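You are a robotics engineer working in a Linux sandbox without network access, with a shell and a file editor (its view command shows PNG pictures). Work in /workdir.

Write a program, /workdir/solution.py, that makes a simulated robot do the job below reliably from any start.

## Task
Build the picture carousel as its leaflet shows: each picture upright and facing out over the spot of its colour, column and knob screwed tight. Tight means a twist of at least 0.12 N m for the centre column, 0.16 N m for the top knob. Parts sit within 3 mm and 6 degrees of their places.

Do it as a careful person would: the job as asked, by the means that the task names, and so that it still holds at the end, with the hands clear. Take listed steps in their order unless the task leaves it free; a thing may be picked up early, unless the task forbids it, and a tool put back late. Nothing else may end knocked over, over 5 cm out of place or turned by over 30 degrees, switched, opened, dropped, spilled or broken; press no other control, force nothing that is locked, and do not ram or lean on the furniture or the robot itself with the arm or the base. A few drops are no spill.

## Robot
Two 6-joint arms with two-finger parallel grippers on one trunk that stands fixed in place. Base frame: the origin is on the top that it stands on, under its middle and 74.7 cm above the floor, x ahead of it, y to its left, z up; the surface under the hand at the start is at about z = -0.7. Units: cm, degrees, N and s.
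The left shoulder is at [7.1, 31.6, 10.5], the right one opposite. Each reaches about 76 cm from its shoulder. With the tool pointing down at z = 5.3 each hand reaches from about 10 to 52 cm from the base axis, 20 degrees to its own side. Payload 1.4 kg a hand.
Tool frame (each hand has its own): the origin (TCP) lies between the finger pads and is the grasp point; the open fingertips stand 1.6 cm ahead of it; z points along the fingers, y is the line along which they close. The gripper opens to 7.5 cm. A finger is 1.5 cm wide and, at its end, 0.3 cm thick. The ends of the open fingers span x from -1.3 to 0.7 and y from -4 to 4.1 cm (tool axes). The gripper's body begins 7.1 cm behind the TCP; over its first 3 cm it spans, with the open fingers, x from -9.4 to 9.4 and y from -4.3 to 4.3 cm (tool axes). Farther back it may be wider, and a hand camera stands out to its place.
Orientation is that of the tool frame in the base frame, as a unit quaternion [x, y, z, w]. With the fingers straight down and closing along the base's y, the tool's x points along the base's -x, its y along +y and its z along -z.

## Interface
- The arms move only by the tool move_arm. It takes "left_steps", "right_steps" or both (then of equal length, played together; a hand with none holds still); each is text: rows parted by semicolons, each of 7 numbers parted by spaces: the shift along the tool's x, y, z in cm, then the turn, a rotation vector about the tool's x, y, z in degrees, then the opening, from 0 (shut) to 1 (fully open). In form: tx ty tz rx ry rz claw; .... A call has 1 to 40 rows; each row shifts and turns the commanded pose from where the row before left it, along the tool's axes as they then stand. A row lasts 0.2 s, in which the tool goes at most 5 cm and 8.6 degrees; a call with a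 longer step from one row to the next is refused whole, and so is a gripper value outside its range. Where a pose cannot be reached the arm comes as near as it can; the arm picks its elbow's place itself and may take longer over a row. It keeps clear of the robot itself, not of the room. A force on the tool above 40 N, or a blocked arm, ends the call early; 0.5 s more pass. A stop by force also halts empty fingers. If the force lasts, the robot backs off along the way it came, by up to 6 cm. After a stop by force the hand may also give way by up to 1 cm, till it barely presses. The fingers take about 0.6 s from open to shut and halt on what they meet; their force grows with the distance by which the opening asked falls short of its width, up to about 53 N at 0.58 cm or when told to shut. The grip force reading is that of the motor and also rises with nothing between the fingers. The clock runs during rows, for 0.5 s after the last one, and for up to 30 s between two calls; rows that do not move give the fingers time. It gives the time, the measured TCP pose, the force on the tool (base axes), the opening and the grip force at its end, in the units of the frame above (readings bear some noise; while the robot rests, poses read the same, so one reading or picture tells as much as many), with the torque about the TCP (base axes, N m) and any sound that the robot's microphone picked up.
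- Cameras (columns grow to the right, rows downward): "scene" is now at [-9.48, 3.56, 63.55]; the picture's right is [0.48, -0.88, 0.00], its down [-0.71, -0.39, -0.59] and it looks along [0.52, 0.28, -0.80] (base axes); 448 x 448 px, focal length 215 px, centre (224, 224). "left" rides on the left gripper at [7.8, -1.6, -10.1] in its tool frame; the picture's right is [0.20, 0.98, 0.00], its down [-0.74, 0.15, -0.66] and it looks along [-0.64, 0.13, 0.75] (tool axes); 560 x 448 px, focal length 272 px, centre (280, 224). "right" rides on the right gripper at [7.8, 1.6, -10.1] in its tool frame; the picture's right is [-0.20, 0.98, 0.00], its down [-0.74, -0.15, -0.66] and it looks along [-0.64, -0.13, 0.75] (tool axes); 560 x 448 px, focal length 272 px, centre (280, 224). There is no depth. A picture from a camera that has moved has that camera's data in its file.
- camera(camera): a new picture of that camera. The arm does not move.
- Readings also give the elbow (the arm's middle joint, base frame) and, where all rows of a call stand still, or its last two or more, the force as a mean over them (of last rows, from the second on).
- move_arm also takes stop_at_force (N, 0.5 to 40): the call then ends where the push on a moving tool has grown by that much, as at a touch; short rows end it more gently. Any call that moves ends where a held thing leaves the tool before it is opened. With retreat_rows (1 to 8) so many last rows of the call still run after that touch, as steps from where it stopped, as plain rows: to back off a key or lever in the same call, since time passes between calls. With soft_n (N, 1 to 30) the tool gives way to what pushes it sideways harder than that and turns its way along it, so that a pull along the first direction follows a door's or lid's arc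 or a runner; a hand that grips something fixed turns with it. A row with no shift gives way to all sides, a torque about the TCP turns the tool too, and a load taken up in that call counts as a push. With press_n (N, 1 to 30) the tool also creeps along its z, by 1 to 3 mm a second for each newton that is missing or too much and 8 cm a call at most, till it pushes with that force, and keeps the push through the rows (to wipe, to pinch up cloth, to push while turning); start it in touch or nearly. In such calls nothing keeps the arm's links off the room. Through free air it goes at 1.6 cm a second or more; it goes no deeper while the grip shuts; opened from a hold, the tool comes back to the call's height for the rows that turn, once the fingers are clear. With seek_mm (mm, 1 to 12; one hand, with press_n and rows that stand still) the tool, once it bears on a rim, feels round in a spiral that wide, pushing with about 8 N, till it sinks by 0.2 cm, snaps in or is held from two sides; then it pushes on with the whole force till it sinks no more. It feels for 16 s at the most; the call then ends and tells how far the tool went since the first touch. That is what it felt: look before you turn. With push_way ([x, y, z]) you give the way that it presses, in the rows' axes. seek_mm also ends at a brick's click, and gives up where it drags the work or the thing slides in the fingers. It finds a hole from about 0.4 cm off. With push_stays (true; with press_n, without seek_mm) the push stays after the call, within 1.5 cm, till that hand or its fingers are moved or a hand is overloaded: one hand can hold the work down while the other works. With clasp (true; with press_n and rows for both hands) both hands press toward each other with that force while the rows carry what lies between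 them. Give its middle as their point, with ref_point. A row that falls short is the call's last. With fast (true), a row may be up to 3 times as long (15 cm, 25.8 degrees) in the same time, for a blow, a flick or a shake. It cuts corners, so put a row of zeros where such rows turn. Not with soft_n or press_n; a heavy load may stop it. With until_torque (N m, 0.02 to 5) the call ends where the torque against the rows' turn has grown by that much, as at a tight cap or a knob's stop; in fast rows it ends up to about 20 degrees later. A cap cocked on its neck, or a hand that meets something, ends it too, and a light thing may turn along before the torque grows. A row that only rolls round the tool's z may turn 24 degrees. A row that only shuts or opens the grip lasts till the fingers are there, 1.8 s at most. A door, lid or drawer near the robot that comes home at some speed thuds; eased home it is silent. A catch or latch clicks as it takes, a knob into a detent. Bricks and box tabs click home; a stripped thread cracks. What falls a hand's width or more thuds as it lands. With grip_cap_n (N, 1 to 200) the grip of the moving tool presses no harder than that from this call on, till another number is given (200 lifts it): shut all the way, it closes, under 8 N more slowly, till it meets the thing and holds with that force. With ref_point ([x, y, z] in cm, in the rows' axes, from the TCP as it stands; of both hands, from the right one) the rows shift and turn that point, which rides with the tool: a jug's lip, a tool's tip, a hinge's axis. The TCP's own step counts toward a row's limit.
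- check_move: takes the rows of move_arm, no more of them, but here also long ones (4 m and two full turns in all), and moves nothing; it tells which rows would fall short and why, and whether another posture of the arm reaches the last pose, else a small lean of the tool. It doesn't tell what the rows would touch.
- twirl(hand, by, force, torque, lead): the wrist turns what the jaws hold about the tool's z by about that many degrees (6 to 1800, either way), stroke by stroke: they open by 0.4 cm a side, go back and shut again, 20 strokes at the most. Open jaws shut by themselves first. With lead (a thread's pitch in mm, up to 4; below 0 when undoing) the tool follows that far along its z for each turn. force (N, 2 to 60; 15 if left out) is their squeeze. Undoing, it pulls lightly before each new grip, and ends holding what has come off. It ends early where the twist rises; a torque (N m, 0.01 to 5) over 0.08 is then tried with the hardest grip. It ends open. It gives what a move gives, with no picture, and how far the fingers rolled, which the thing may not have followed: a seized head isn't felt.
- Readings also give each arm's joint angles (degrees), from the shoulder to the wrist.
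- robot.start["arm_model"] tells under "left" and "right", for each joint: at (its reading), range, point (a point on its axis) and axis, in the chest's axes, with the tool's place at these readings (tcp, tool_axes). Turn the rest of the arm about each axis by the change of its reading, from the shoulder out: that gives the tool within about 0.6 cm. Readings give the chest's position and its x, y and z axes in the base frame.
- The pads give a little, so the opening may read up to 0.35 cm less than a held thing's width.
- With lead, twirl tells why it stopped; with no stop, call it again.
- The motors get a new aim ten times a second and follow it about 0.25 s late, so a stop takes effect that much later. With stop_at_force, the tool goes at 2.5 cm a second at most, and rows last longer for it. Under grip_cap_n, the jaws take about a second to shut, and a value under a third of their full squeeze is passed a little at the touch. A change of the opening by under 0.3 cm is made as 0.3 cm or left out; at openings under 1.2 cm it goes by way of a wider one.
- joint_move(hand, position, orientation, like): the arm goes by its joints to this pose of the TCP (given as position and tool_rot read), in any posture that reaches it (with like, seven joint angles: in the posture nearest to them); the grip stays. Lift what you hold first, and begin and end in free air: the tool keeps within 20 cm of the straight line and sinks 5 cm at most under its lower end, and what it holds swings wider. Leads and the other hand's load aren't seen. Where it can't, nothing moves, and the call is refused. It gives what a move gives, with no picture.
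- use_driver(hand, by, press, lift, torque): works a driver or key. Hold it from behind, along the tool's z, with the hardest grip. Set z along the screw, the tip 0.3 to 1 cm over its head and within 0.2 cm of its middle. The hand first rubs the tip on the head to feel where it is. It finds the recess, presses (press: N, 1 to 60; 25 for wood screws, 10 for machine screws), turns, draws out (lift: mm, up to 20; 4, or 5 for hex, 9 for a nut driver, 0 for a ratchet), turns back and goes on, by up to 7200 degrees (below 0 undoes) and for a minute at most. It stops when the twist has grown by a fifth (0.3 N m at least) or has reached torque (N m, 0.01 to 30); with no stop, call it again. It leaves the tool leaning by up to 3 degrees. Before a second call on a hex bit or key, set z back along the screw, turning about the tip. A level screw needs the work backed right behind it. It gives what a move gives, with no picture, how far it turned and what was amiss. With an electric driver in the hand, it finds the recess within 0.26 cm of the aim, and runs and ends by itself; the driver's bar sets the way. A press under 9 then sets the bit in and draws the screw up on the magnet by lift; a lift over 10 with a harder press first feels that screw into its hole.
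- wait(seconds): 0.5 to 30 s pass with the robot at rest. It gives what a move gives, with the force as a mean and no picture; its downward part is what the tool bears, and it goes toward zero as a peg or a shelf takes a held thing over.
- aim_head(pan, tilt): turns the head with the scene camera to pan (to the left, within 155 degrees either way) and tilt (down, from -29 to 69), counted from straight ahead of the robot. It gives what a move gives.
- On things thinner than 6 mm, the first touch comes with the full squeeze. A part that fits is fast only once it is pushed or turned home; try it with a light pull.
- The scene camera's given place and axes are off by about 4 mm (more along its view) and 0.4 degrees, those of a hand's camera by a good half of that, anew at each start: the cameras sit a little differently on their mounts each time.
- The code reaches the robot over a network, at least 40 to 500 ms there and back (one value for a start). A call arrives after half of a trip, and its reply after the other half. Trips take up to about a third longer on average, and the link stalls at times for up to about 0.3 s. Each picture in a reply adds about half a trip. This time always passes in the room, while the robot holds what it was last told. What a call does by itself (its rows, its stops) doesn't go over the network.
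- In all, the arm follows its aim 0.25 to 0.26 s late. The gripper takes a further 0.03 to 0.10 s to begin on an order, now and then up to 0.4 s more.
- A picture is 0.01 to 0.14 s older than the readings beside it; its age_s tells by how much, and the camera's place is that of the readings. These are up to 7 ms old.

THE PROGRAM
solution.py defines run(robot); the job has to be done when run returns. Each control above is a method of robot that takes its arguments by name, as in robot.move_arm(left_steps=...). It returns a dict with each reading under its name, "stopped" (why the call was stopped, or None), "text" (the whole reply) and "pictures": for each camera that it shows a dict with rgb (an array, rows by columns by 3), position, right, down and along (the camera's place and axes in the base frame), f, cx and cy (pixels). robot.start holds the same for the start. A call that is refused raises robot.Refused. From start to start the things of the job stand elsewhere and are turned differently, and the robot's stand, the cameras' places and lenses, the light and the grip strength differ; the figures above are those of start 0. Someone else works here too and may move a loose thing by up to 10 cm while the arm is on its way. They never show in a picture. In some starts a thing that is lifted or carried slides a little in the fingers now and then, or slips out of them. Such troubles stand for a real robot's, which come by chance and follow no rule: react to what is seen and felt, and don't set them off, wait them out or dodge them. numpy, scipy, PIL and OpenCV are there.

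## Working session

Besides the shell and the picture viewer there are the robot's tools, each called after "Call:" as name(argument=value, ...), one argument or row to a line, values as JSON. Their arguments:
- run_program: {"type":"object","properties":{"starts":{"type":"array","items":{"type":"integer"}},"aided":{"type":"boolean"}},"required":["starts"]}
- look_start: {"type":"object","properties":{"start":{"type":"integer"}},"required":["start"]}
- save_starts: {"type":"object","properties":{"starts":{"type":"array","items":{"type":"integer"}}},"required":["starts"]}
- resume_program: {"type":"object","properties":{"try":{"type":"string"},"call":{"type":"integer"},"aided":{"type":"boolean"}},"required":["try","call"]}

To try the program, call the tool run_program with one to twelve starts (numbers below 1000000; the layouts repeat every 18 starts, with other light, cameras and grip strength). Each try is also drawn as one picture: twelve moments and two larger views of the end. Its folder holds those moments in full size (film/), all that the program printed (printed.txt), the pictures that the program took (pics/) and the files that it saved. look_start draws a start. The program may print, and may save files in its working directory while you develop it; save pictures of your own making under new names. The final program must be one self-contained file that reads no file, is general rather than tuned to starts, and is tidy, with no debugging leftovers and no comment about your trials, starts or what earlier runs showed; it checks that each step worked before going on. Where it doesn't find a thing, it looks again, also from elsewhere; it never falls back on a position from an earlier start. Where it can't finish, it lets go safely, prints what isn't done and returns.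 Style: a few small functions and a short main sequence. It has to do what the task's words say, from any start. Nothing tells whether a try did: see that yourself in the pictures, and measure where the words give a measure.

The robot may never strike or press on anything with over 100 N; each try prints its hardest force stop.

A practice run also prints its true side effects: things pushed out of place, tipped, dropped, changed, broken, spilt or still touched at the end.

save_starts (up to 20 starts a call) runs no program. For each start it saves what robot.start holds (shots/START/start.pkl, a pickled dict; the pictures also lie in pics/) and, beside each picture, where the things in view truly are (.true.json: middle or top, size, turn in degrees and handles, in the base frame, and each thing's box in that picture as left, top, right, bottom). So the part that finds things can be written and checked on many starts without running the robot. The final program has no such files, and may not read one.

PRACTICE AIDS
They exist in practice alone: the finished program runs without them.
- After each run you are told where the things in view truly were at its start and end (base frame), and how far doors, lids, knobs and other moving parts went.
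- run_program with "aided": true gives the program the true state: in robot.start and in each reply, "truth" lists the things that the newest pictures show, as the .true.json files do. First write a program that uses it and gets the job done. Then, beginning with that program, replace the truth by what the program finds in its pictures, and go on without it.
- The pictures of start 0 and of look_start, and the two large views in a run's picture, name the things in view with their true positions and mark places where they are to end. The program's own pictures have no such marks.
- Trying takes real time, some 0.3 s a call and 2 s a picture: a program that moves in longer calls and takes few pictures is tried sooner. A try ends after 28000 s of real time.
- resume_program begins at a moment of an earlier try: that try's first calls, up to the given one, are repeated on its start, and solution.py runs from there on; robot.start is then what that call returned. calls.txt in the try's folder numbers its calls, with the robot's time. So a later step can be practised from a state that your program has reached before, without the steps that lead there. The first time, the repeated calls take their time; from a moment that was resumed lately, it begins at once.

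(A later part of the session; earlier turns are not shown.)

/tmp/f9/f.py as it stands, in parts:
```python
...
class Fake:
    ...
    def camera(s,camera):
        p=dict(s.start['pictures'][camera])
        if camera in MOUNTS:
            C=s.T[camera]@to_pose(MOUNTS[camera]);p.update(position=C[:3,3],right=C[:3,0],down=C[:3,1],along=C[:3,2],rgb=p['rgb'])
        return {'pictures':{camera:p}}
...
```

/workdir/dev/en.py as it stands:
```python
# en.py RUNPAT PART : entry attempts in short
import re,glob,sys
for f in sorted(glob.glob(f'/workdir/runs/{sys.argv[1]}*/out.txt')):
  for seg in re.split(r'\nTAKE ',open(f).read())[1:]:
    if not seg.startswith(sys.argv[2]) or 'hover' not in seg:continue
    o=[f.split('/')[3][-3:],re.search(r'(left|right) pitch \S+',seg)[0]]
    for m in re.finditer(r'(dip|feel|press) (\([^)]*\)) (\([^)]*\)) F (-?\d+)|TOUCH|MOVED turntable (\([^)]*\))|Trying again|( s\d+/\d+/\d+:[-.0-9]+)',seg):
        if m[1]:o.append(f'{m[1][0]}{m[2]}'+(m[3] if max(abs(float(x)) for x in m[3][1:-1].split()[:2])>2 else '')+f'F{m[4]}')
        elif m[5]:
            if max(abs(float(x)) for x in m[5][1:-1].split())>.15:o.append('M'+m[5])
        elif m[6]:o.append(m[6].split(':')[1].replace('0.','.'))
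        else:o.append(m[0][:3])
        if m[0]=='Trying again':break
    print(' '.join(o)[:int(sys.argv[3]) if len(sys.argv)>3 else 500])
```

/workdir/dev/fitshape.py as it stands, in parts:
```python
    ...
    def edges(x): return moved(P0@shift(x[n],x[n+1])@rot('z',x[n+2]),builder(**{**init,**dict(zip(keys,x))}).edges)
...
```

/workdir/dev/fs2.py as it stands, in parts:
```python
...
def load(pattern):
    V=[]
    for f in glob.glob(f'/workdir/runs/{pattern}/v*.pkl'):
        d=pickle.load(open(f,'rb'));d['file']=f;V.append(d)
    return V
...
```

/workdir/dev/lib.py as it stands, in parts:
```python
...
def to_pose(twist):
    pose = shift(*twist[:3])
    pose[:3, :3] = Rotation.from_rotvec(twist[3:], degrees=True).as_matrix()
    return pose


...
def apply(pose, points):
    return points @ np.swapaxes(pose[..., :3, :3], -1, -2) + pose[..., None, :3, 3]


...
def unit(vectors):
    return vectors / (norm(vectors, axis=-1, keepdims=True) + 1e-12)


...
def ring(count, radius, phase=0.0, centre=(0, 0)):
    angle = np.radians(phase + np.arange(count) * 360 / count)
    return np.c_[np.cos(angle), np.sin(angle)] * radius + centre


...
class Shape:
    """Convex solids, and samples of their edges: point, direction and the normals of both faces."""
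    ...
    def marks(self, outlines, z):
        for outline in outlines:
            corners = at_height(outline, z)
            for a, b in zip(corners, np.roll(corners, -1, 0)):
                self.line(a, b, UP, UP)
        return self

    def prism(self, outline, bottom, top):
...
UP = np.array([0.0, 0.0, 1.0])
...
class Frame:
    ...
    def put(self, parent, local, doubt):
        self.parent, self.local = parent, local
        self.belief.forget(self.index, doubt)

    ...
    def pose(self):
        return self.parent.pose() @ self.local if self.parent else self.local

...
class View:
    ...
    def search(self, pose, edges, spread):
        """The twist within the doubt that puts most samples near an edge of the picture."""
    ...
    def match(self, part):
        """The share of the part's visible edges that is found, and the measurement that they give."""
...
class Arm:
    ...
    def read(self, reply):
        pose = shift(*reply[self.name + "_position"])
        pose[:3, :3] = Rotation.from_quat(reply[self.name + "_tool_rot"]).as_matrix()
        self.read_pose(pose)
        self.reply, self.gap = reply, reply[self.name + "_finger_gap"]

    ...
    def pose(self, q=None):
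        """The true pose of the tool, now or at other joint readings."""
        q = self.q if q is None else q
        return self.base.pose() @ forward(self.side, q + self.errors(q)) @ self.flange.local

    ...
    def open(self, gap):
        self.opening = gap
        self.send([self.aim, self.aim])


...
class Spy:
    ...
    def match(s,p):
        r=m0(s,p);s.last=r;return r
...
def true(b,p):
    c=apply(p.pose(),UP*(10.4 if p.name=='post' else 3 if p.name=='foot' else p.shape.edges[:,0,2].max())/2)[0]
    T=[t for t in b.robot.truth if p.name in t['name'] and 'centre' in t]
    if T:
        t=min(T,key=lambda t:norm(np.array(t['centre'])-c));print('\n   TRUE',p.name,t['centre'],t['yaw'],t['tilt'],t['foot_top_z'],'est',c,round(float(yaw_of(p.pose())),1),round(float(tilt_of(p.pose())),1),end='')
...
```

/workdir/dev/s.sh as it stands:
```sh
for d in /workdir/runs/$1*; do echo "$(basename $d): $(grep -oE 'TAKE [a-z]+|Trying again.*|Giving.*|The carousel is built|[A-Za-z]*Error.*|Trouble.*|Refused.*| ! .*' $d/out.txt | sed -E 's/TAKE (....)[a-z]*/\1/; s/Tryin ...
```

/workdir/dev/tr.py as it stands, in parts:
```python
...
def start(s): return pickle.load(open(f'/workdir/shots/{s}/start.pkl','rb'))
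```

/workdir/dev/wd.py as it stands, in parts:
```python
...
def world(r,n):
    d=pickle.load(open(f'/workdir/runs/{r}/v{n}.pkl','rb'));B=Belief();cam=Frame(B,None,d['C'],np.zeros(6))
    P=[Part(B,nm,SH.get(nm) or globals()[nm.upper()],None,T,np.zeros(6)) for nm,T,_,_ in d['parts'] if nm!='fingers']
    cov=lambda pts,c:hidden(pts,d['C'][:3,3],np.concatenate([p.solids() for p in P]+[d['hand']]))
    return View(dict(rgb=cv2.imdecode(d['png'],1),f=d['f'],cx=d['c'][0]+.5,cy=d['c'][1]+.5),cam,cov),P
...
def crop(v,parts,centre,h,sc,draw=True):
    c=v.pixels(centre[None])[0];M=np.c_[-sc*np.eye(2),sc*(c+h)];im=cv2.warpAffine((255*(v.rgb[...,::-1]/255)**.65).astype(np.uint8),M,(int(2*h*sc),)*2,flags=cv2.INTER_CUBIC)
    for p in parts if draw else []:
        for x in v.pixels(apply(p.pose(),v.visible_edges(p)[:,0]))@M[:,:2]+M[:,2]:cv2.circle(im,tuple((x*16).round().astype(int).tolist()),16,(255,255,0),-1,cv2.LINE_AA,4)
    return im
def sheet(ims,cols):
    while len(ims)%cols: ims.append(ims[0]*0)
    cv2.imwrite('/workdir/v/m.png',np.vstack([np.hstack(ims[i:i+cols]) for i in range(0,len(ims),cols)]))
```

Call:
run_program(
  starts=[126,127,130,132,134,137,138,139,141,142,143,131],
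  aided=true,
)

```text
start 126: the program ran to its end; ended at 1860 s after 1025 calls; force stops 0; side effects: none; picture: runs/035_start126/film.png
truly, at the start (base frame, cm): carousel foot middle [24.4, 12.1, 1.1], turned 128.0 degrees; turntable middle [25.5, 34.0, 1.8], turned -18.0 degrees; grooved post middle [46.2, 37.8, 5.4], turned -63.0 degrees; grooved post middle [46.0, 33.0, 5.4], turned -63.0 degrees; grooved post middle [45.7, 28.2, 5.4], turned -63.0 degrees; grooved post middle [51.0, 37.5, 5.4], turned -63.0 degrees; grooved post middle [50.8, 32.7, 5.4], turned -63.0 degrees; grooved post middle [50.5, 27.9, 5.4], turned -63.0 degrees; small red picture middle [30.3, -10.6, 4.3], turned -93.0 degrees; small yellow picture middle [24.6, -1.4, 4.3], turned -93.0 degrees; small green picture middle [37.0, -2.2, 4.3], turned -93.0 degrees; small blue picture middle [24.1, -10.2, 4.3], turned -93.0 degrees; small orange picture middle [36.5, -10.9, 4.3], turned -93.0 degrees; small purple picture middle [30.8, -1.8, 4.3], turned -93.0 degrees; carousel roof middle [23.9, 55.6, 0.5], turned -70.0 degrees; centre column middle [49.7, 43.0, 4.8], turned -86.0 degrees
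truly, at the end (base frame, cm): turntable middle [24.5, 12.1, 4.1], turned 154.0 degrees; grooved post middle [18.6, 15.0, 7.8], turned 154.0 degrees; grooved post middle [24.9, 5.4, 7.8], turned 154.0 degrees; grooved post middle [19.0, 8.4, 7.8], turned -146.0 degrees; grooved post middle [30.0, 15.7, 7.8], turned 153.0 degrees; grooved post middle [24.1, 18.6, 7.8], turned 94.0 degrees; grooved post middle [30.4, 9.1, 7.8], turned -146.0 degrees; small red picture middle [18.7, 11.7, 8.0], turned -87.0 degrees; small yellow picture middle [21.9, 7.0, 8.0], turned -27.0 degrees; small orange picture middle [27.0, 17.2, 8.0], turned 153.0 degrees; carousel roof middle [24.5, 12.1, 13.4], turned 94.0 degrees; brass collar middle [24.5, 12.1, 14.7], turned -12.0 degrees; top knob middle [24.5, 12.1, 16.1], turned -119.0 degrees

start 127: the program ran to its end; ended at 1801 s after 1052 calls; force stops 0; side effects: none; picture: runs/035_start127/film.png
truly, at the start (base frame, cm): carousel foot middle [35.1, 10.1, 0.9], turned -65.0 degrees; nylon glide middle [44.6, -7.9, 0.4], turned 85.0 degrees; nylon glide middle [44.3, -11.5, 0.4], turned 85.0 degrees; turntable middle [30.6, 32.6, 1.7], turned -10.0 degrees; grooved post middle [47.9, 31.2, 5.2], turned -66.0 degrees; grooved post middle [47.3, 26.5, 5.2], turned -66.0 degrees; grooved post middle [46.8, 21.7, 5.2], turned -66.0 degrees; grooved post middle [52.6, 30.7, 5.2], turned -66.0 degrees; grooved post middle [52.1, 25.9, 5.2], turned -66.0 degrees; grooved post middle [51.6, 21.2, 5.2], turned -66.0 degrees; small red picture middle [29.3, -16.2, 4.2], turned -96.0 degrees; small yellow picture middle [24.2, -6.7, 4.2], turned -96.0 degrees; small green picture middle [36.5,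 -8.1, 4.2], turned -96.0 degrees; small blue picture middle [23.2, -15.5, 4.2], turned -96.0 degrees; small orange picture middle [35.5, -16.9, 4.2], turned -96.0 degrees; small purple picture middle [30.3, -7.4, 4.2], turned -96.0 degrees
truly, at the end (base frame, cm): turntable middle [35.2, 10.1, 4.0], turned -99.0 degrees; grooved post middle [34.1, 3.6, 7.7], turned -100.0 degrees; grooved post middle [30.0, 14.3, 7.7], turned -99.0 degrees; grooved post middle [29.0, 7.8, 7.7], turned -159.0 degrees; grooved post middle [36.2, 16.6, 7.7], turned -159.0 degrees; small orange picture middle [29.6, 11.0, 7.8], turned -99.0 degrees; small purple picture middle [31.6, 5.7, 7.8], turned -39.0 degrees; carousel roof middle [35.2, 10.1, 13.2], turned -99.0 degrees; brass collar middle [35.2, 10.1, 14.6], turned 119.0 degrees; centre column middle [35.2, 10.1, 10.5], turned 137.0 degrees; top knob middle [38.5, 7.5, 14.3], turned -134.0 degrees

start 130: the program ran to its end; ended at 1496 s after 894 calls; force stops 0; side effects: none; picture: runs/035_start130/film.png
truly, at the start (base frame, cm): carousel foot middle [27.7, 29.6, 1.4], turned 92.0 degrees; turntable middle [19.8, 51.2, 2.1], turned -16.0 degrees; grooved post middle [44.3, 55.8, 5.7], turned -63.0 degrees; grooved post middle [44.1, 51.0, 5.7], turned -63.0 degrees; grooved post middle [43.8, 46.2, 5.7], turned -63.0 degrees; grooved post middle [49.1, 55.5, 5.7], turned -63.0 degrees; grooved post middle [48.9, 50.7, 5.7], turned -63.0 degrees; grooved post middle [48.6, 45.9, 5.7], turned -63.0 degrees; small red picture middle [28.6, 7.4, 4.6], turned -93.0 degrees; small yellow picture middle [22.9, 16.5, 4.6], turned -93.0 degrees; small green picture middle [35.2, 15.8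, 4.6], turned -93.0 degrees; small blue picture middle [22.4, 7.7, 4.6], turned -93.0 degrees; small orange picture middle [34.8, 7.0, 4.6], turned -93.0 degrees; small purple picture middle [29.1, 16.1, 4.6], turned -93.0 degrees; carousel roof middle [14.7, 73.6, 0.8], turned -101.0 degrees; centre column middle [51.4, 61.1, 5.1], turned -95.0 degrees
truly, at the end (base frame, cm): turntable middle [27.7, 29.7, 4.4], turned -166.0 degrees; grooved post middle [25.9, 23.3, 8.1], turned 134.0 degrees; grooved post middle [21.3, 28.1, 8.1], turned 75.0 degrees; grooved post middle [23.1, 34.4, 8.1], turned 15.0 degrees; grooved post middle [34.1, 31.3, 8.1], turned 14.0 degrees; grooved post middle [29.5, 36.0, 8.1], turned 74.0 degrees; small red picture middle [23.6, 25.7, 8.3], turned -45.0 degrees; small orange picture middle [26.3, 35.2, 8.3], turned -166.0 degrees; small purple picture middle [22.2, 31.3, 8.3], turned -106.0 degrees; carousel roof middle [27.7, 29.7, 13.7], turned 75.0 degrees; brass collar middle [27.7, 29.6, 15.0], turned 34.0 degrees; top knob middle [27.7, 29.7, 16.5], turned -81.0 degrees

start 132: the program ran to its end; ended at 2040 s after 1073 calls; force stops 0; side effects: none; picture: runs/035_start132/film.png
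truly, at the start (base frame, cm): carousel foot middle [38.7, 10.0, 0.5], turned -147.0 degrees; nylon glide middle [43.8, -8.0, 0.0], turned 85.0 degrees; nylon glide middle [43.5, -11.6, 0.0], turned 85.0 degrees; nylon glide middle [43.2, -15.2, 0.0], turned 85.0 degrees; turntable middle [22.9, 31.0, 1.3], turned -166.0 degrees; grooved post middle [45.3, 31.8, 4.8], turned -65.0 degrees; grooved post middle [44.9, 27.0, 4.8], turned -65.0 degrees; grooved post middle [44.5, 22.2, 4.8], turned -65.0 degrees; grooved post middle [50.1, 31.4, 4.8], turned -65.0 degrees; grooved post middle [49.7, 26.6, 4.8], turned -65.0 degrees; grooved post middle [49.3, 21.8, 4.8], turned -65.0 degrees; small red picture middle [28.2, -16.2, 3.8], turned -95.0 degrees; small yellow picture middle [22.8, -6.9, 3.8], turned -95.0 degrees; small green picture middle [35.1, -7.9, 3.8], turned -95.0 degrees; small blue picture middle [22.0, -15.7, 3.8], turned -95.0 degrees; small orange picture middle [34.4, -16.7, 3.8], turned -95.0 degrees
truly, at the end (base frame, cm): turntable middle [38.6, 10.0, 3.6], turned -98.0 degrees; grooved post middle [37.7, 3.5, 7.3], turned 141.0 degrees; grooved post middle [32.5, 7.6, 7.3], turned 82.0 degrees; grooved post middle [33.4, 14.1, 7.3], turned 142.0 degrees; grooved post middle [39.6, 16.5, 7.3], turned 82.0 degrees; small orange picture middle [33.0, 10.9, 7.4], turned -98.0 degrees; small purple picture middle [35.1, 5.5, 7.4], turned -39.0 degrees; carousel roof middle [38.6, 10.0, 12.8], turned 82.0 degrees; brass collar middle [38.6, 10.0, 14.2], turned 121.0 degrees; centre column middle [38.6, 10.0, 10.1], turned 8.0 degrees; top knob middle [44.0, 11.1, 13.5], turned -59.0 degrees

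start 134: the program ran to its end; ended at 1759 s after 1033 calls; force stops 1, the hardest at 46 N; side effects: none; picture: runs/035_start134/film.png
truly, at the start (base frame, cm): carousel foot middle [23.1, 11.8, 0.9], turned 70.0 degrees; nylon glide middle [37.7, -11.0, 0.4], turned 82.0 degrees; turntable middle [26.2, 34.6, 1.7], turned -80.0 degrees; grooved post middle [40.8, 34.9, 5.2], turned -65.0 degrees; grooved post middle [40.4, 30.2, 5.2], turned -65.0 degrees; grooved post middle [39.1, 25.4, 5.3], turned -65.0 degrees; grooved post middle [45.6, 34.5, 5.2], turned -65.0 degrees; grooved post middle [45.2, 29.7, 5.2], turned -65.0 degrees; grooved post middle [44.7, 25.0, 5.2], turned -65.0 degrees; small red picture middle [23.6, -13.0, 4.1], turned -95.0 degrees; small yellow picture middle [18.1, -3.7, 4.1], turned -95.0 degrees; small green picture middle [30.5, -4.7, 4.1], turned -95.0 degrees; small blue picture middle [17.4, -12.5, 4.1], turned -95.0 degrees; small orange picture middle [29.7, -13.5, 4.1], turned -95.0 degrees; small purple picture middle [24.3, -4.2, 4.1], turned -95.0 degrees; carousel roof middle [25.8, 59.2, 0.3], turned -65.0 degrees
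truly, at the end (base frame, cm): carousel foot middle [23.1, 11.8, 0.9], turned 70.0 degrees; turntable middle [23.2, 11.8, 3.9], turned -115.0 degrees; grooved post middle [16.6, 11.2, 7.6], turned -54.0 degrees; grooved post middle [20.4, 5.8, 7.6], turned -116.0 degrees; grooved post middle [19.4, 17.2, 7.6], turned 5.0 degrees; small orange picture middle [18.0, 14.3, 7.8], turned -115.0 degrees; small purple picture middle [18.5, 8.6, 7.8], turned -54.0 degrees; carousel roof middle [23.2, 11.8, 13.2], turned -175.0 degrees; brass collar middle [23.2, 11.8, 14.5], turned 131.0 degrees; centre column middle [23.2, 11.8, 10.5], turned -118.0 degrees; top knob middle [26.1, 12.1, 14.2], turned -87.0 degrees

start 137: the program ran to its end; ended at 1335 s after 873 calls; force stops 0; side effects: none; picture: runs/035_start137/film.png
truly, at the start (base frame, cm): carousel foot middle [33.2, 38.9, 1.4], turned 100.0 degrees; turntable middle [12.8, 53.4, 2.2], turned 122.0 degrees; grooved post middle [41.9, 63.0, 5.7], turned -58.0 degrees; grooved post middle [42.1, 58.2, 5.7], turned -58.0 degrees; grooved post middle [42.2, 53.4, 5.7], turned -58.0 degrees; grooved post middle [46.7, 63.2, 5.7], turned -58.0 degrees; grooved post middle [46.9, 58.4, 5.7], turned -58.0 degrees; grooved post middle [47.0, 53.6, 5.7], turned -58.0 degrees; small red picture middle [30.6, 13.4, 4.7], turned -88.0 degrees; small yellow picture middle [24.1, 21.9, 4.7], turned -88.0 degrees; small green picture middle [36.5, 22.4, 4.7], turned -88.0 degrees; small blue picture middle [24.4, 13.1, 4.7], turned -88.0 degrees; small orange picture middle [36.8, 13.6, 4.7], turned -88.0 degrees; small purple picture middle [30.3, 22.2, 4.7], turned -88.0 degrees; carousel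 roof middle [16.9, 77.5, 0.9], turned -93.0 degrees; centre column middle [46.8, 70.1, 5.1], turned -120.0 degrees
truly, at the end (base frame, cm): turntable middle [33.2, 39.0, 4.5], turned -141.0 degrees; grooved post middle [27.0, 41.4, 8.2], turned 158.0 degrees; grooved post middle [28.0, 34.9, 8.2], turned -141.0 degrees; grooved post middle [34.2, 32.5, 8.2], turned 159.0 degrees; grooved post middle [32.2, 45.5, 8.2], turned -141.0 degrees; grooved post middle [38.3, 43.1, 8.2], turned 159.0 degrees; small red picture middle [31.1, 33.7, 8.3], turned -21.0 degrees; small orange picture middle [29.7, 43.4, 8.3], turned -142.0 degrees; small purple picture middle [27.5, 38.2, 8.3], turned -82.0 degrees; carousel roof middle [33.2, 39.0, 13.7], turned 99.0 degrees; brass collar middle [33.2, 39.0, 15.1], turned 44.0 degrees; top knob middle [33.2, 39.0, 16.5], turned -62.0 degrees

start 138: the program ran to its end; ended at 1595 s after 962 calls; force stops 0; side effects: none; picture: runs/035_start138/film.png
truly, at the start (base frame, cm): carousel foot middle [22.2, 39.3, 1.1], turned 130.0 degrees; turntable middle [11.0, 60.6, 1.9], turned 73.0 degrees; grooved post middle [37.9, 64.3, 5.4], turned -57.0 degrees; grooved post middle [38.2, 59.5, 5.4], turned -57.0 degrees; grooved post middle [38.5, 54.7, 5.4], turned -57.0 degrees; grooved post middle [42.7, 64.6, 5.4], turned -57.0 degrees; grooved post middle [43.0, 59.8, 5.4], turned -57.0 degrees; grooved post middle [43.3, 55.0, 5.4], turned -57.0 degrees; small red picture middle [27.8, 14.4, 4.3], turned -87.0 degrees; small yellow picture middle [21.0, 22.8, 4.3], turned -87.0 degrees; small green picture middle [33.4, 23.6, 4.3], turned -87.0 degrees; small blue picture middle [21.6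, 14.0, 4.3], turned -87.0 degrees; small orange picture middle [33.9, 14.8, 4.3], turned -87.0 degrees; small purple picture middle [27.2, 23.2, 4.3], turned -87.0 degrees; carousel roof middle [28.4, 84.5, 0.5], turned -170.0 degrees; centre column middle [34.1, 72.0, 4.8], turned -52.0 degrees
truly, at the end (base frame, cm): turntable middle [22.1, 39.3, 4.2], turned -66.0 degrees; grooved post middle [19.4, 45.4, 7.9], turned -6.0 degrees; grooved post middle [15.6, 40.0, 7.9], turned -66.0 degrees; grooved post middle [18.3, 34.0, 7.9], turned -125.0 degrees; grooved post middle [24.8, 33.3, 7.9], turned -65.0 degrees; small blue picture middle [17.6, 42.7, 8.0], turned -126.0 degrees; small orange picture middle [17.0, 37.0, 8.0], turned -66.0 degrees; small purple picture middle [21.5, 33.7, 8.0], turned -6.0 degrees; carousel roof middle [22.2, 39.4, 13.4], turned 114.0 degrees; brass collar middle [22.2, 39.3, 14.7], turned 123.0 degrees; top knob middle [22.1, 39.3, 16.2], turned 12.0 degrees

start 139: the program ran to its end; ended at 2115 s after 1112 calls; force stops 0; side effects: none; picture: runs/035_start139/film.png
truly, at the start (base frame, cm): carousel foot middle [28.6, 7.5, 1.2], turned 36.0 degrees; nylon glide middle [46.9, -8.6, 0.6], turned 84.0 degrees; nylon glide middle [46.5, -12.2, 0.6], turned 84.0 degrees; nylon glide middle [46.1, -15.7, 0.6], turned 84.0 degrees; turntable middle [29.5, 27.1, 1.9], turned -96.0 degrees; grooved post middle [47.2, 31.1, 5.5], turned -64.0 degrees; grooved post middle [46.9, 26.4, 5.5], turned -64.0 degrees; grooved post middle [46.6, 21.6, 5.5], turned -64.0 degrees; grooved post middle [52.0, 30.8, 5.5], turned -64.0 degrees; grooved post middle [51.7, 26.0, 5.5], turned -64.0 degrees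; grooved post middle [51.4, 21.2, 5.5], turned -64.0 degrees; small red picture middle [30.8, -17.1, 4.4], turned -94.0 degrees; small yellow picture middle [25.3, -7.9, 4.4], turned -94.0 degrees; small green picture middle [37.6, -8.7, 4.4], turned -94.0 degrees; small blue picture middle [24.7, -16.6, 4.4], turned -94.0 degrees; small orange picture middle [37.0, -17.5, 4.4], turned -94.0 degrees
truly, at the end (base frame, cm): turntable middle [28.6, 7.5, 4.2], turned -119.0 degrees; grooved post middle [31.9, 13.3, 7.9], turned 61.0 degrees; grooved post middle [25.3, 13.2, 7.9], turned 1.0 degrees; grooved post middle [22.0, 7.5, 7.9], turned 61.0 degrees; grooved post middle [25.4, 1.8, 7.9], turned 0.0 degrees; small orange picture middle [23.7, 10.3, 8.1], turned -119.0 degrees; small purple picture middle [23.7, 4.6, 8.1], turned -60.0 degrees; carousel roof middle [28.7, 7.6, 13.5], turned 1.0 degrees; brass collar middle [28.7, 7.5, 14.8], turned 126.0 degrees; centre column middle [28.6, 7.5, 10.7], turned -123.0 degrees; top knob middle [33.3, 7.0, 14.2], turned -86.0 degrees

start 141: the program ran to its end; ended at 1631 s after 975 calls; force stops 0; side effects: none; picture: runs/035_start141/film.png
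truly, at the start (base frame, cm): carousel foot middle [16.0, 11.7, 1.3], turned -99.0 degrees; turntable middle [25.6, 30.6, 2.1], turned -98.0 degrees; grooved post middle [39.3, 34.5, 5.6], turned -62.0 degrees; grooved post middle [39.1, 29.7, 5.6], turned -62.0 degrees; grooved post middle [39.0, 24.9, 5.6], turned -62.0 degrees; grooved post middle [44.1, 34.4, 5.6], turned -62.0 degrees; grooved post middle [43.9, 29.6, 5.6], turned -62.0 degrees; grooved post middle [43.8, 24.8, 5.6], turned -62.0 degrees; small red picture middle [24.5, -14.2, 4.5], turned -92.0 degrees; small yellow picture middle [18.6, -5.2, 4.5], turned -92.0 degrees; small green picture middle [31.0, -5.6, 4.5], turned -92.0 degrees; small blue picture middle [18.3, -14.0, 4.5], turned -92.0 degrees; small orange picture middle [30.7, -14.4, 4.5], turned -92.0 degrees; small purple picture middle [24.8, -5.4, 4.5], turned -92.0 degrees; carousel roof middle [12.3, 52.9, 0.7], turned -114.0 degrees; brass collar middle [40.2, -9.6, 0.7], turned 90.0 degrees
truly, at the end (base frame, cm): carousel foot middle [16.0, 11.7, 1.3], turned -99.0 degrees; turntable middle [16.0, 11.7, 4.4], turned -127.0 degrees; grooved post middle [9.5, 12.5, 8.1], turned -67.0 degrees; grooved post middle [12.1, 6.4, 8.1], turned -127.0 degrees; grooved post middle [13.4, 17.8, 8.1], turned -127.0 degrees; small orange picture middle [11.5, 15.2, 8.2], turned -127.0 degrees; small purple picture middle [10.8, 9.4, 8.2], turned -67.0 degrees; carousel roof middle [16.1, 11.7, 13.6], turned 113.0 degrees; brass collar middle [16.0, 11.7, 15.0], turned 83.0 degrees; top knob middle [18.8, 12.0, 14.7], turned -85.0 degrees

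start 142: the program ran to its end; ended at 1694 s after 1091 calls; force stops 0; side effects: none; picture: runs/035_start142/film.png
truly, at the start (base frame, cm): carousel foot middle [26.0, -6.4, 1.4], turned 144.0 degrees; nylon glide middle [42.6, -14.1, 0.9], turned 105.0 degrees; nylon glide middle [43.5, -17.6, 0.9], turned 105.0 degrees; nylon glide middle [44.4, -21.1, 0.9], turned 105.0 degrees; turntable middle [16.8, 14.5, 2.2], turned 32.0 degrees; grooved post middle [39.2, 22.5, 5.7], turned -54.0 degrees; grooved post middle [39.7, 17.8, 5.7], turned -54.0 degrees; grooved post middle [40.2, 13.0, 5.7], turned -54.0 degrees; grooved post middle [44.0, 23.0, 5.7], turned -54.0 degrees; grooved post middle [44.5, 18.3, 5.7], turned -54.0 degrees; grooved post middle [45.0, 13.5, 5.7], turned -54.0 degrees; small red picture middle [31.2, -27.7, 4.6], turned -84.0 degrees; small yellow picture middle [24.1, -19.6, 4.6], turned -84.0 degrees; small green picture middle [36.5, -18.3, 4.6], turned -84.0 degrees; small blue picture middle [25.0, -28.4, 4.6], turned -84.0 degrees; small orange picture middle [37.3, -27.1, 4.6], turned -84.0 degrees
truly, at the end (base frame, cm): turntable middle [26.0, -6.4, 4.4], turned 127.0 degrees; grooved post middle [19.5, -7.3, 8.2], turned 68.0 degrees; grooved post middle [22.1, -1.2, 8.2], turned 128.0 degrees; grooved post middle [23.5, -12.5, 8.2], turned 127.0 degrees; grooved post middle [28.6, -0.4, 8.2], turned 67.0 degrees; grooved post middle [32.6, -5.6, 8.2], turned 127.0 degrees; small red picture middle [20.8, -4.3, 8.3], turned -113.0 degrees; small yellow picture middle [21.6, -9.9, 8.3], turned -53.0 degrees; small orange picture middle [30.7, -3.0, 8.3], turned 127.0 degrees; carousel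 roof middle [26.0, -6.4, 13.7], turned 67.0 degrees; centre column middle [26.0, -6.4, 11.0], turned -23.0 degrees; top knob middle [26.0, -6.4, 16.5], turned 18.0 degrees; yellow t-shirt middle [21.7, 75.9, 2.3], its own corners (two of the hem, then the upper outer ends) [[19.8, 77.9, 0.1], [15.2, 81.9, 0.2], [17.1, 83.0, 0.3], [27.7, 72.0, 0.0]], the middle of its top edge [21.2, 87.8, 0.1], 26% lying open

start 143: the program ran to its end; ended at 1646 s after 955 calls; force stops 0; side effects: none; picture: runs/035_start143/film.png
truly, at the start (base frame, cm): carousel foot middle [33.2, -4.3, 0.8], turned 5.0 degrees; nylon glide middle [44.6, -18.6, 0.3], turned 91.0 degrees; nylon glide middle [44.7, -22.2, 0.3], turned 91.0 degrees; nylon glide middle [44.7, -25.8, 0.3], turned 91.0 degrees; turntable middle [14.8, 14.6, 1.6], turned -8.0 degrees; grooved post middle [44.0, 21.0, 5.1], turned -61.0 degrees; grooved post middle [43.9, 16.2, 5.1], turned -61.0 degrees; grooved post middle [43.9, 11.4, 5.1], turned -61.0 degrees; grooved post middle [48.8, 21.0, 5.1], turned -61.0 degrees; grooved post middle [48.7, 16.2, 5.1], turned -61.0 degrees; grooved post middle [48.7, 11.4, 5.1], turned -61.0 degrees; small red picture middle [30.1, -28.0, 4.0], turned -91.0 degrees; small yellow picture middle [24.1, -19.1, 4.0], turned -91.0 degrees; small green picture middle [36.5, -19.2, 4.0], turned -91.0 degrees; small blue picture middle [24.0, -27.9, 4.0], turned -91.0 degrees; small orange picture middle [36.3, -28.0, 4.0], turned -91.0 degrees
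truly, at the end (base frame, cm): turntable middle [33.1, -4.2, 3.9], turned 153.0 degrees; grooved post middle [27.6, -7.9, 7.6], turned -147.0 degrees; grooved post middle [38.7, -0.6, 7.6], turned -87.0 degrees; grooved post middle [27.3, -1.3, 7.6], turned -87.0 degrees; grooved post middle [32.8, 2.3, 7.6], turned -147.0 degrees; small red picture middle [27.5, -4.6, 7.7], turned -87.0 degrees; small orange picture middle [35.7, 0.8, 7.7], turned 154.0 degrees; small purple picture middle [30.1, 0.5, 7.7], turned -147.0 degrees; carousel roof middle [33.1, -4.2, 13.1], turned 33.0 degrees; centre column middle [33.1, -4.2, 10.4], turned 2.0 degrees; top knob middle [33.1, -4.2, 15.9], turned 17.0 degrees

start 131: the program ran to its end; ended at 1682 s after 984 calls; force stops 0; side effects: none; picture: runs/035_start131/film.png
truly, at the start (base frame, cm): carousel foot middle [25.9, -0.1, 0.7], turned 10.0 degrees; nylon glide middle [41.8, -9.7, 0.2], turned 98.0 degrees; nylon glide middle [42.3, -13.2, 0.2], turned 98.0 degrees; turntable middle [22.0, 24.7, 1.5], turned 19.0 degrees; grooved post middle [40.1, 27.0, 5.0], turned -59.0 degrees; grooved post middle [40.1, 22.2, 5.0], turned -59.0 degrees; grooved post middle [40.2, 17.4, 5.0], turned -59.0 degrees; grooved post middle [44.9, 27.0, 5.0], turned -59.0 degrees; grooved post middle [44.9, 22.2, 5.0], turned -59.0 degrees; grooved post middle [45.0, 17.4, 5.0], turned -59.0 degrees; small red picture middle [27.7, -22.4, 3.9], turned -89.0 degrees; small yellow picture middle [21.4, -13.7, 3.9], turned -89.0 degrees; small green picture middle [33.8, -13.5, 3.9], turned -89.0 degrees; small blue picture middle [21.5, -22.5, 3.9], turned -89.0 degrees; small orange picture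 middle [33.9, -22.3, 3.9], turned -89.0 degrees; small purple picture middle [27.6, -13.6, 3.9], turned -89.0 degrees
truly, at the end (base frame, cm): turntable middle [25.9, 0.0, 3.7], turned 95.0 degrees; grooved post middle [25.3, 6.6, 7.4], turned -25.0 degrees; grooved post middle [31.3, 3.8, 7.4], turned 35.0 degrees; grooved post middle [19.9, 2.8, 7.4], turned 35.0 degrees; grooved post middle [31.8, -2.8, 7.4], turned -25.0 degrees; grooved post middle [20.4, -3.8, 7.4], turned 95.0 degrees; small red picture middle [22.6, 4.6, 7.6], turned -145.0 degrees; small yellow picture middle [20.2, -0.4, 7.6], turned -86.0 degrees; carousel roof middle [25.9, 0.0, 13.0], turned -85.0 degrees; centre column middle [25.9, 0.0, 10.3], turned -53.0 degrees; top knob middle [25.9, 0.0, 15.8], turned -72.0 degrees
```

```bash
cd /workdir; sh dev/s.sh 035 | cut -c1-330; python3 dev/en.py 035 knob 300; grep -o '.\{20\}FAST [A-Za-z]*' runs/035*/out.txt | cut -c15-
```

```text
035_start126: 3 glid turn 2 colu 6 post colu pict colu pict 2 ~ turntable is not where it was. colu pict colu pict colu pict colu pict roof coll knob The carousel is built 
035_start127: 3 glid turn colu 6 post colu pict colu pict colu pict colu pict colu pict colu pict roof coll knob ~ knob is not where it was. knob ~ knob is not where it was. knob ~ knob is not where it was. knob ~ knob is not where it was. knob Giving up, since the knob is not where it was. Not done: knob. 
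035_start130: 3 glid turn 2 colu 6 post 2 colu pict colu pict colu pict colu pict colu pict colu pict roof coll knob The carousel is built 
035_start131: 3 glid turn 2 colu 4 post ~ turntable is not where it was. 2 post 2 colu 2 pict 2 colu 2 pict 2 colu pict colu pict roof coll knob The carousel is built 
035_start132: 3 glid turn colu 6 post 2 colu pict colu pict colu pict colu pict colu pict colu pict roof coll knob ~ knob is not where it was. knob ~ knob is not where it was. knob ~ knob is not where it was. knob ~ knob is not where it was. knob Giving up, since the knob is not where it was. Not done: knob. 
035_start134: 3 glid turn 2 colu 6 post pict colu pict colu pict colu pict colu pict colu pict roof coll knob ~ knob is not where it was. ! move_arm stopped in row 8 (right hand): the force on the tool passed its limit at 46 N (the readings are fr knob ~ knob is not where it was. ! move_arm left hand out of reach, approached as 
035_start137: 3 glid turn 2 colu 6 post colu pict colu pict colu pict colu pict colu pict colu pict roof coll knob The carousel is built 
035_start138: 3 glid turn 2 colu 6 post colu pict colu pict colu pict colu pict colu pict colu pict roof coll knob The carousel is built 
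035_start139: 3 glid turn 2 colu 6 post colu pict colu pict colu pict colu pict 2 colu 2 pict roof coll knob ~ knob is not where it was. knob ~ knob is not where it was. knob ~ knob is not where it was. knob ~ knob is not where it was. knob Giving up, since the knob is not where it was. Not done: knob. 
035_start141: 3 glid turn 2 colu 6 post colu pict colu pict colu pict colu pict colu pict colu pict roof coll knob ~ knob is not where it was. ! move_arm left hand out of reach, approached as far as the arm can: row 27 (row 27: the arm would meet the r knob ~ knob is not where it was. ! move_arm left hand out of reach, approache
035_start142: 3 glid turn 2 colu 6 post ~ post stands too high. post colu pict 2 colu pict colu pict colu pict colu pict colu pict roof coll ~ right hand could not be lined up. knob The carousel is built 
035_start143: 3 glid turn 2 colu 6 post colu 2 pict 2 colu pict colu pict colu pict 2 colu pict roof coll knob The carousel is built 
126 left pitch 20 d(.08 -.05 .10)F6 TOU f(-.12 .03 -.05)F5 p(-.16 .06 -.03)F2 .05 .08 .06 .06 .09 .09 .09 .05 .08 .08 .06 .09 .05 .21 .34
127 right pitch 30 d(.07 .03 .21)F2 TOU f(-.13 -.49 .00)F-1 p(-.10 -.47 .03)F5 .04 Try
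130 left pitch 15 d(.24 -.22 .12)F6 TOU f(.11 .05 -.02)F5 p(.00 -.08 .03)F3 .06 M(-.1 -.1 .5) M(.1 .0 -.5) .07 .06 .05 .08 .05 .02 .04 .0 .06 .06 .03 .03 .16 .32
131 right pitch 15 d(.03 .05 -.11)F4 TOU f(.09 .10 .06)F4 p(.02 .03 .08)F4 .05 .09 .05 .07 .11 .08 .09 .07 .06 .08 .05 .08 .05 .24 .36
132 right pitch 35 d(.03 .05 .15)F1 TOU f(.06 .31 .11)F-1 p(-.05 .64 .07)F4 .05 Try
134 right pitch 25 d(-.16 .19 .23)F1 TOU f(.05 .56 .12)F-1 p(-.04 .40 .08)F3 .06 .05 Try
137 left pitch 15 d(-.03 -.08 .10)F6 TOU f(-.07 .02 .04)F6 p(-.10 .04 .06)F4 .06 .08 .0 .05 .06 .07 .07 .07 .05 .09 .07 .08 .06 .15 .33
138 left pitch 15 d(.37 -.12 .18)F7 TOU f(.02 .09 -.04)F4 p(-.03 .09 -.02)F2 .09 M(-.2 -.1 .7) M(.3 .1 -.6) .03 .04 .02 .03 .01 .02 .03 .05 .03 .01 -.01 .04 .05 .06 .04 .03 .04 .04 .12 .35
139 right pitch 25 d(.08 .20 .28)F4 TOU f(.02 .27 .04)F-1 p(-.02 .39 .03)F6 .01 Try
141 right pitch 25 d(.17 .07 .27)F2 TOU f(-.09 .22 .00)F0 p(-.14 .33 -.00)F5 -.04 Try
142 right pitch 15 d(.21 .04 .11)F5 TOU f(.02 .16 -.03)F8 p(.06 .13 .01)F5 .07 .09 .04 .04 .05 .1 .08 .04 .06 .06 .03 .07 .08 .04 .04 .08 .05 .04 .06 .03 .34
143 right pitch 15 d(.00 .01 .01)F4 TOU f(-.03 .11 .10)F7 p(-.05 .07 .09)F3 .09 .06 .08 .04 .07 .05 .07 .06 .05 .06 .08 .06 .08 .05 .04 .04 .07 .05 .04 .1 .38
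126/out.txt:.73  (-.04 .06 .01) FAST True
127/out.txt:.2) (-.02 -.07 .00) FAST True
130/out.txt:.1 .0 -.5) 0 tilt 0 FAST True
131/out.txt:70  (-.04 .01 -.00) FAST True
132/out.txt:.3) (-.09 -.17 .00) FAST True
134/out.txt:.0) (-.13 -.13 .12) FAST True
137/out.txt:.76  (-.02 .04 .01) FAST True
138/out.txt:.3 .1 -.6) 0 tilt 1 FAST True
139/out.txt:75  (-.05 -.05 .00) FAST True
141/out.txt:.4) (-.01 -.03 .00) FAST True
142/out.txt:71  (-.06 .02 -.00) FAST True
143/out.txt:.69  (-.07 .02 .01) FAST True
```

```bash
cd /workdir; for s in 127 132 139; do awk '/TAKE knob/{f=1} f' runs/035_start$s/out.txt | cut -c1-420 | sed -n '1p;5,15p' | grep -v '^$' | awk '{print} /FAST/{exit}'; done; tail -3 runs/035_start127/calls.txt | cut -c1-300
```

```text
TAKE knob t=1187.6 call=767 right pitch 30 [14, 10, 121, 17, 85, -6]
  #218 knob 0.66 (-.2 -.0 .0 -1.4 3.4 -.3)
  #219 turntable 0.83 (.2 -.0 -.2 -.1 -.3 .0), knob 0.73 
  #220 turntable 0.83 , knob 0.73  m6.7 m1.2 m0.6
  #221 turntable 0.75 , knob 0.71  m0.7
   hover (-.08 -.13 .82) (1 -1 -7) F 0 dip (.07 .03 .21) (0 -0 -7) F 2 (.07 .03 .21) (.07 .03 .21) TOUCH (.07 .03 .00) (.12 -.00 .00) (.05 -.03 .07) (.33 .16 .09) (.09 .07 .07) (.19 .58 .10) (.02 .39 .08) (-.13 -.49 .00) feel (-.13 -.49 .00) (-1 -0 -1) F -1
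   press (-.10 -.47 .03) (-1 -0 -1) F 5 s6/3/-0:0.06
  #222 turntable 0.76 (.1 -.1 -.2 -.1 -.2 .2) (-.02 -.07 .00) FAST True s2/3/2:0.04
TAKE knob t=1403.2 call=801 right pitch 35 [12, 2, 133, 7, 92, -1]
  #226 knob 0.60 (-.1 .0 .1 -.5 3.2 -.3)
  #227 turntable 0.78 (.2 .1 -.2 .2 -.5 -.1), knob 0.68 
  #228 turntable 0.79 , knob 0.69  m5.4 m0.9 m0.5
  #229 turntable 0.71 , knob 0.71  m1.0
   hover (-.15 -.12 .89) (0 -1 -5) F 0 dip (.03 .05 .15) (0 -0 -5) F 1 (.03 .05 .15) (.03 .05 .15) TOUCH (.03 .05 .00) (.23 .08 .09) (.18 .10 .10) (.47 .24 .11) (-.01 -.02 .15) (.18 .09 .10) (-.06 .06 .10) (.06 .31 .11) feel (.06 .31 .11) (0 -0 0) F -1
   press (-.05 .64 .07) (0 -0 0) F 4 s7/3/-2:0.06
  #230 turntable 0.67 (.2 .0 -.2 -.0 -.1 .3) (-.09 -.17 .00) FAST True s2/3/1:0.05
TAKE knob t=1389.5 call=812 right pitch 25 [10, 17, 110, 29, 91, -4]
  #225 knob 0.60 (-.1 .0 -.0 -1.1 4.5 .1)
  #226 turntable 0.79 , knob 0.68 
  #227 turntable 0.80 , knob 0.67  m4.2 m4.3 m1.0 m1.4 m0.5
  #228 turntable 0.74 , knob 0.70  m1.3 m1.0 m1.2 m0.8 m0.4
  #229 turntable 0.75 , knob 0.68  m0.4
   hover (-.12 .01 .84) (0 -1 -6) F 1 dip (.08 .20 .28) (0 -1 -6) F 4 (.08 .20 .28) (.08 .20 .28) TOUCH (.09 .21 .00) (.11 .16 -.00) (-.03 .13 .03) (.37 .22 .07) (-.18 .04 -.03) (.01 .09 .04) (.04 -.10 .03) (.02 .27 .04) feel (.02 .27 .04) (1 -0 -0) F -1
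   press (-.02 .39 .03) (0 -0 -0) F 6 s8/3/-1:0.08
  #230 turntable 0.75  (-.05 -.05 .00) FAST True s1/3/12:0.01
1050 1796.2 s move_arm
1051 1799.2 s move_arm
1052 1800.5 s move_arm
```

```bash
cd /workdir/dev; python3 - <<'E'
from hs import *
ims=[]
for r,n in [('035_start127',217),('035_start127',218),('035_start127',221),('035_start139',224),('035_start139',225),('035_start139',229)]:
    v,P=world(r,n);p=[x for x in P if x.name=='knob'][0]
    ims.append(crop(v,[p],apply(p.pose(),np.array([[0,0,.3]]))[0],70,3))
sheet(ims,3)
E
cd ..; for s in 126 130 131 137 138 142 143 134 141; do awk '/TAKE knob/{f=1} f' runs/035_start$s/out.txt | grep -A1 -m1 ' gap ' | tail -1 | cut -c1-80; done
```

```text
  #248 knob 0.66 (.1 -.2 -.2 -.5 -.5 .0)
  #224 knob 0.72 
  #240 knob 0.54 (.4 .0 -.3 -.1 -1.2 .1)
  #224 knob 0.77 
  #231 knob 0.67 
  #254 knob 0.71 
  #225 knob 0.54 
  #229 knob 0.68 (-.1 .0 .1 -2.0 4.2 -.3)
  #233 knob 0.66 (-.1 .0 .0 -1.8 4.1 -.4)
```

View /workdir/v/m.png

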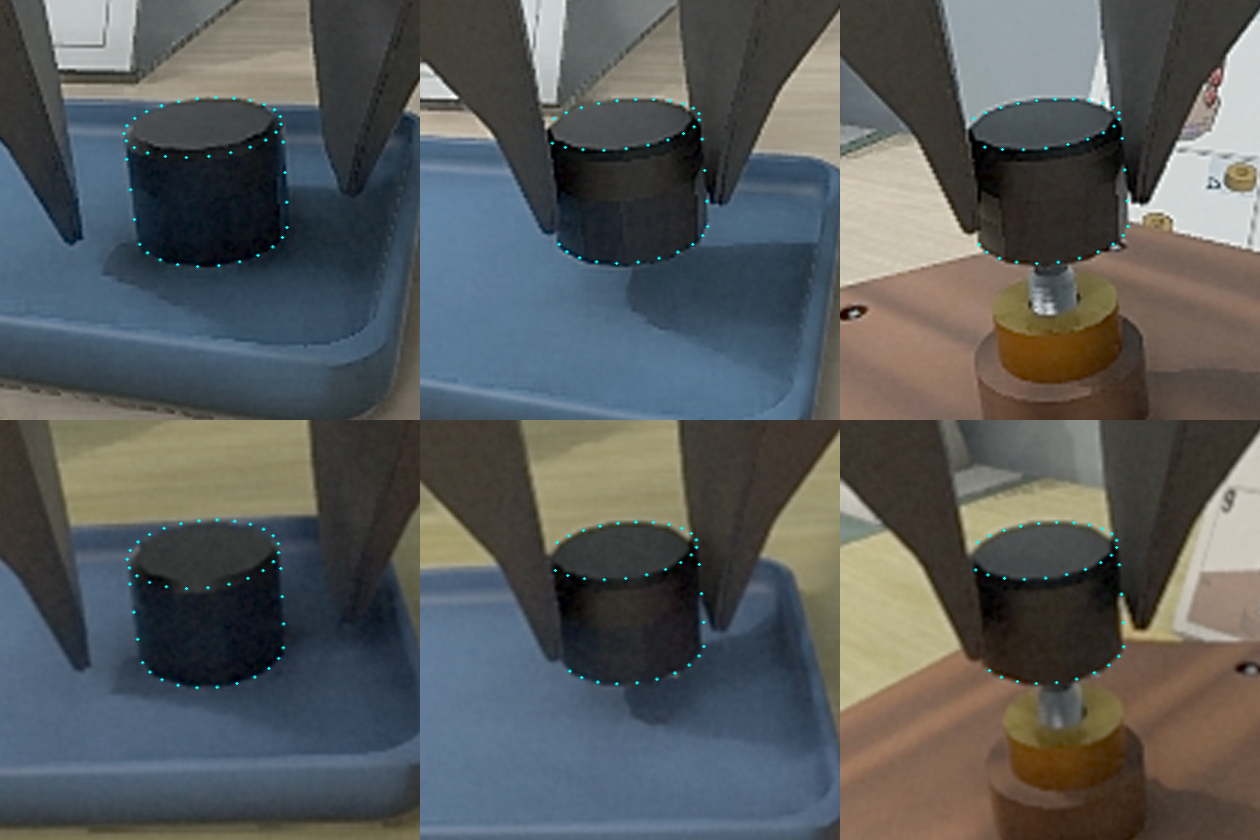

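```bash
cd /workdir/dev; python3 - <<'E'
from hs import *
import json
seen={}
for f in glob.glob('/workdir/shots/*/pics/*.true.json')+glob.glob('/workdir/shots/*/*.true.json'):
    d=json.load(open(f));d=d if isinstance(d,list) else d.get('things',list(d.values())[0])
    for t in d:
        if any(k in t['name'] for k in('knob','collar','glide','small red')):seen[t['name']]=t.get('size')
print(seen)
V=[]
for f in sorted(glob.glob('/workdir/runs/03[45]*/out.txt')):
    t=open(f).read().split('TAKE knob')
    if len(t)>1:
        t=t[1];m=re.search(r' gap ',t)
        for n in re.findall(r'#(\d+)',t[:m.start()])[-2:]:
            try:
                v,P=world(f.split('/')[3],n);p=[x for x in P if x.name=='knob'][0];V.append((v,p,p.pose()))
            except FileNotFoundError:pass
print(len(V))
def mk(R,z0,z1,r,z2,mode):
    if mode==0:return Shape(0).prism(ring(24,R),z0,z1)
    s=Shape(0).prism(ring(24,R),z0,z1)
    if mode==2:s.edges=s.edges[s.edges[:,3,2]<.9]
    return s.marks([ring(24,r)],z2)
def ev(par,mode):
    S=[];T=[]
    for v,p,T0 in V:
        p.shape=mk(*par,mode);p.put(None,T0,[.15,.15,.08,.05,.05,0]);s,m=v.match(p);S.append(s)
        p.put(None,T0@to_pose(m[0]),[.15,.15,.08,3,3,0]);s,m=v.match(p)
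        d=unit((inv(T0)@v.camera.pose())[:3,3]*[1,1,0]);T.append(m[0][3:]@np.cross(UP,d))
    return np.mean(S),np.mean(T),np.std(T)
print(ev((1.28,0,1.85,0,0),0))
for mode in (1,2):
    par=np.array([1.3,0,1.75,1.2,1.9]);best=ev(par,mode)
    for st in (.05,.03):
      for i in range(5):
        for sg in (1,-1):
            while True:
                p2=par.copy();p2[i]+=sg*st*(.5 if i in(0,3) else 1);r=ev(p2,mode)
                if r[0]>best[0]:best,par=r,p2
                else:break
    print(mode,par,best)
E
```

```text
{'nylon glide': [1.4, 1.4, 1.1], 'small red picture': [5.6, 0.3, 8.6], 'brass collar': [2.2, 2.2, 0.9], 'top knob': [2.6, 2.6, 2.0]}
40
(np.float64(0.6670594282030116), np.float64(-0.05492850491207411), np.float64(1.6460351443176602))
1 [1.29 0.03 1.8  1.13 1.95] (np.float64(0.6688637285430824), np.float64(0.010440792624901468), np.float64(0.30457804427806184))
2 [1.29 0.   1.81 1.13 1.93] (np.float64(0.6857423555358115), np.float64(-0.34991618849956996), np.float64(0.38438049460335844))
```

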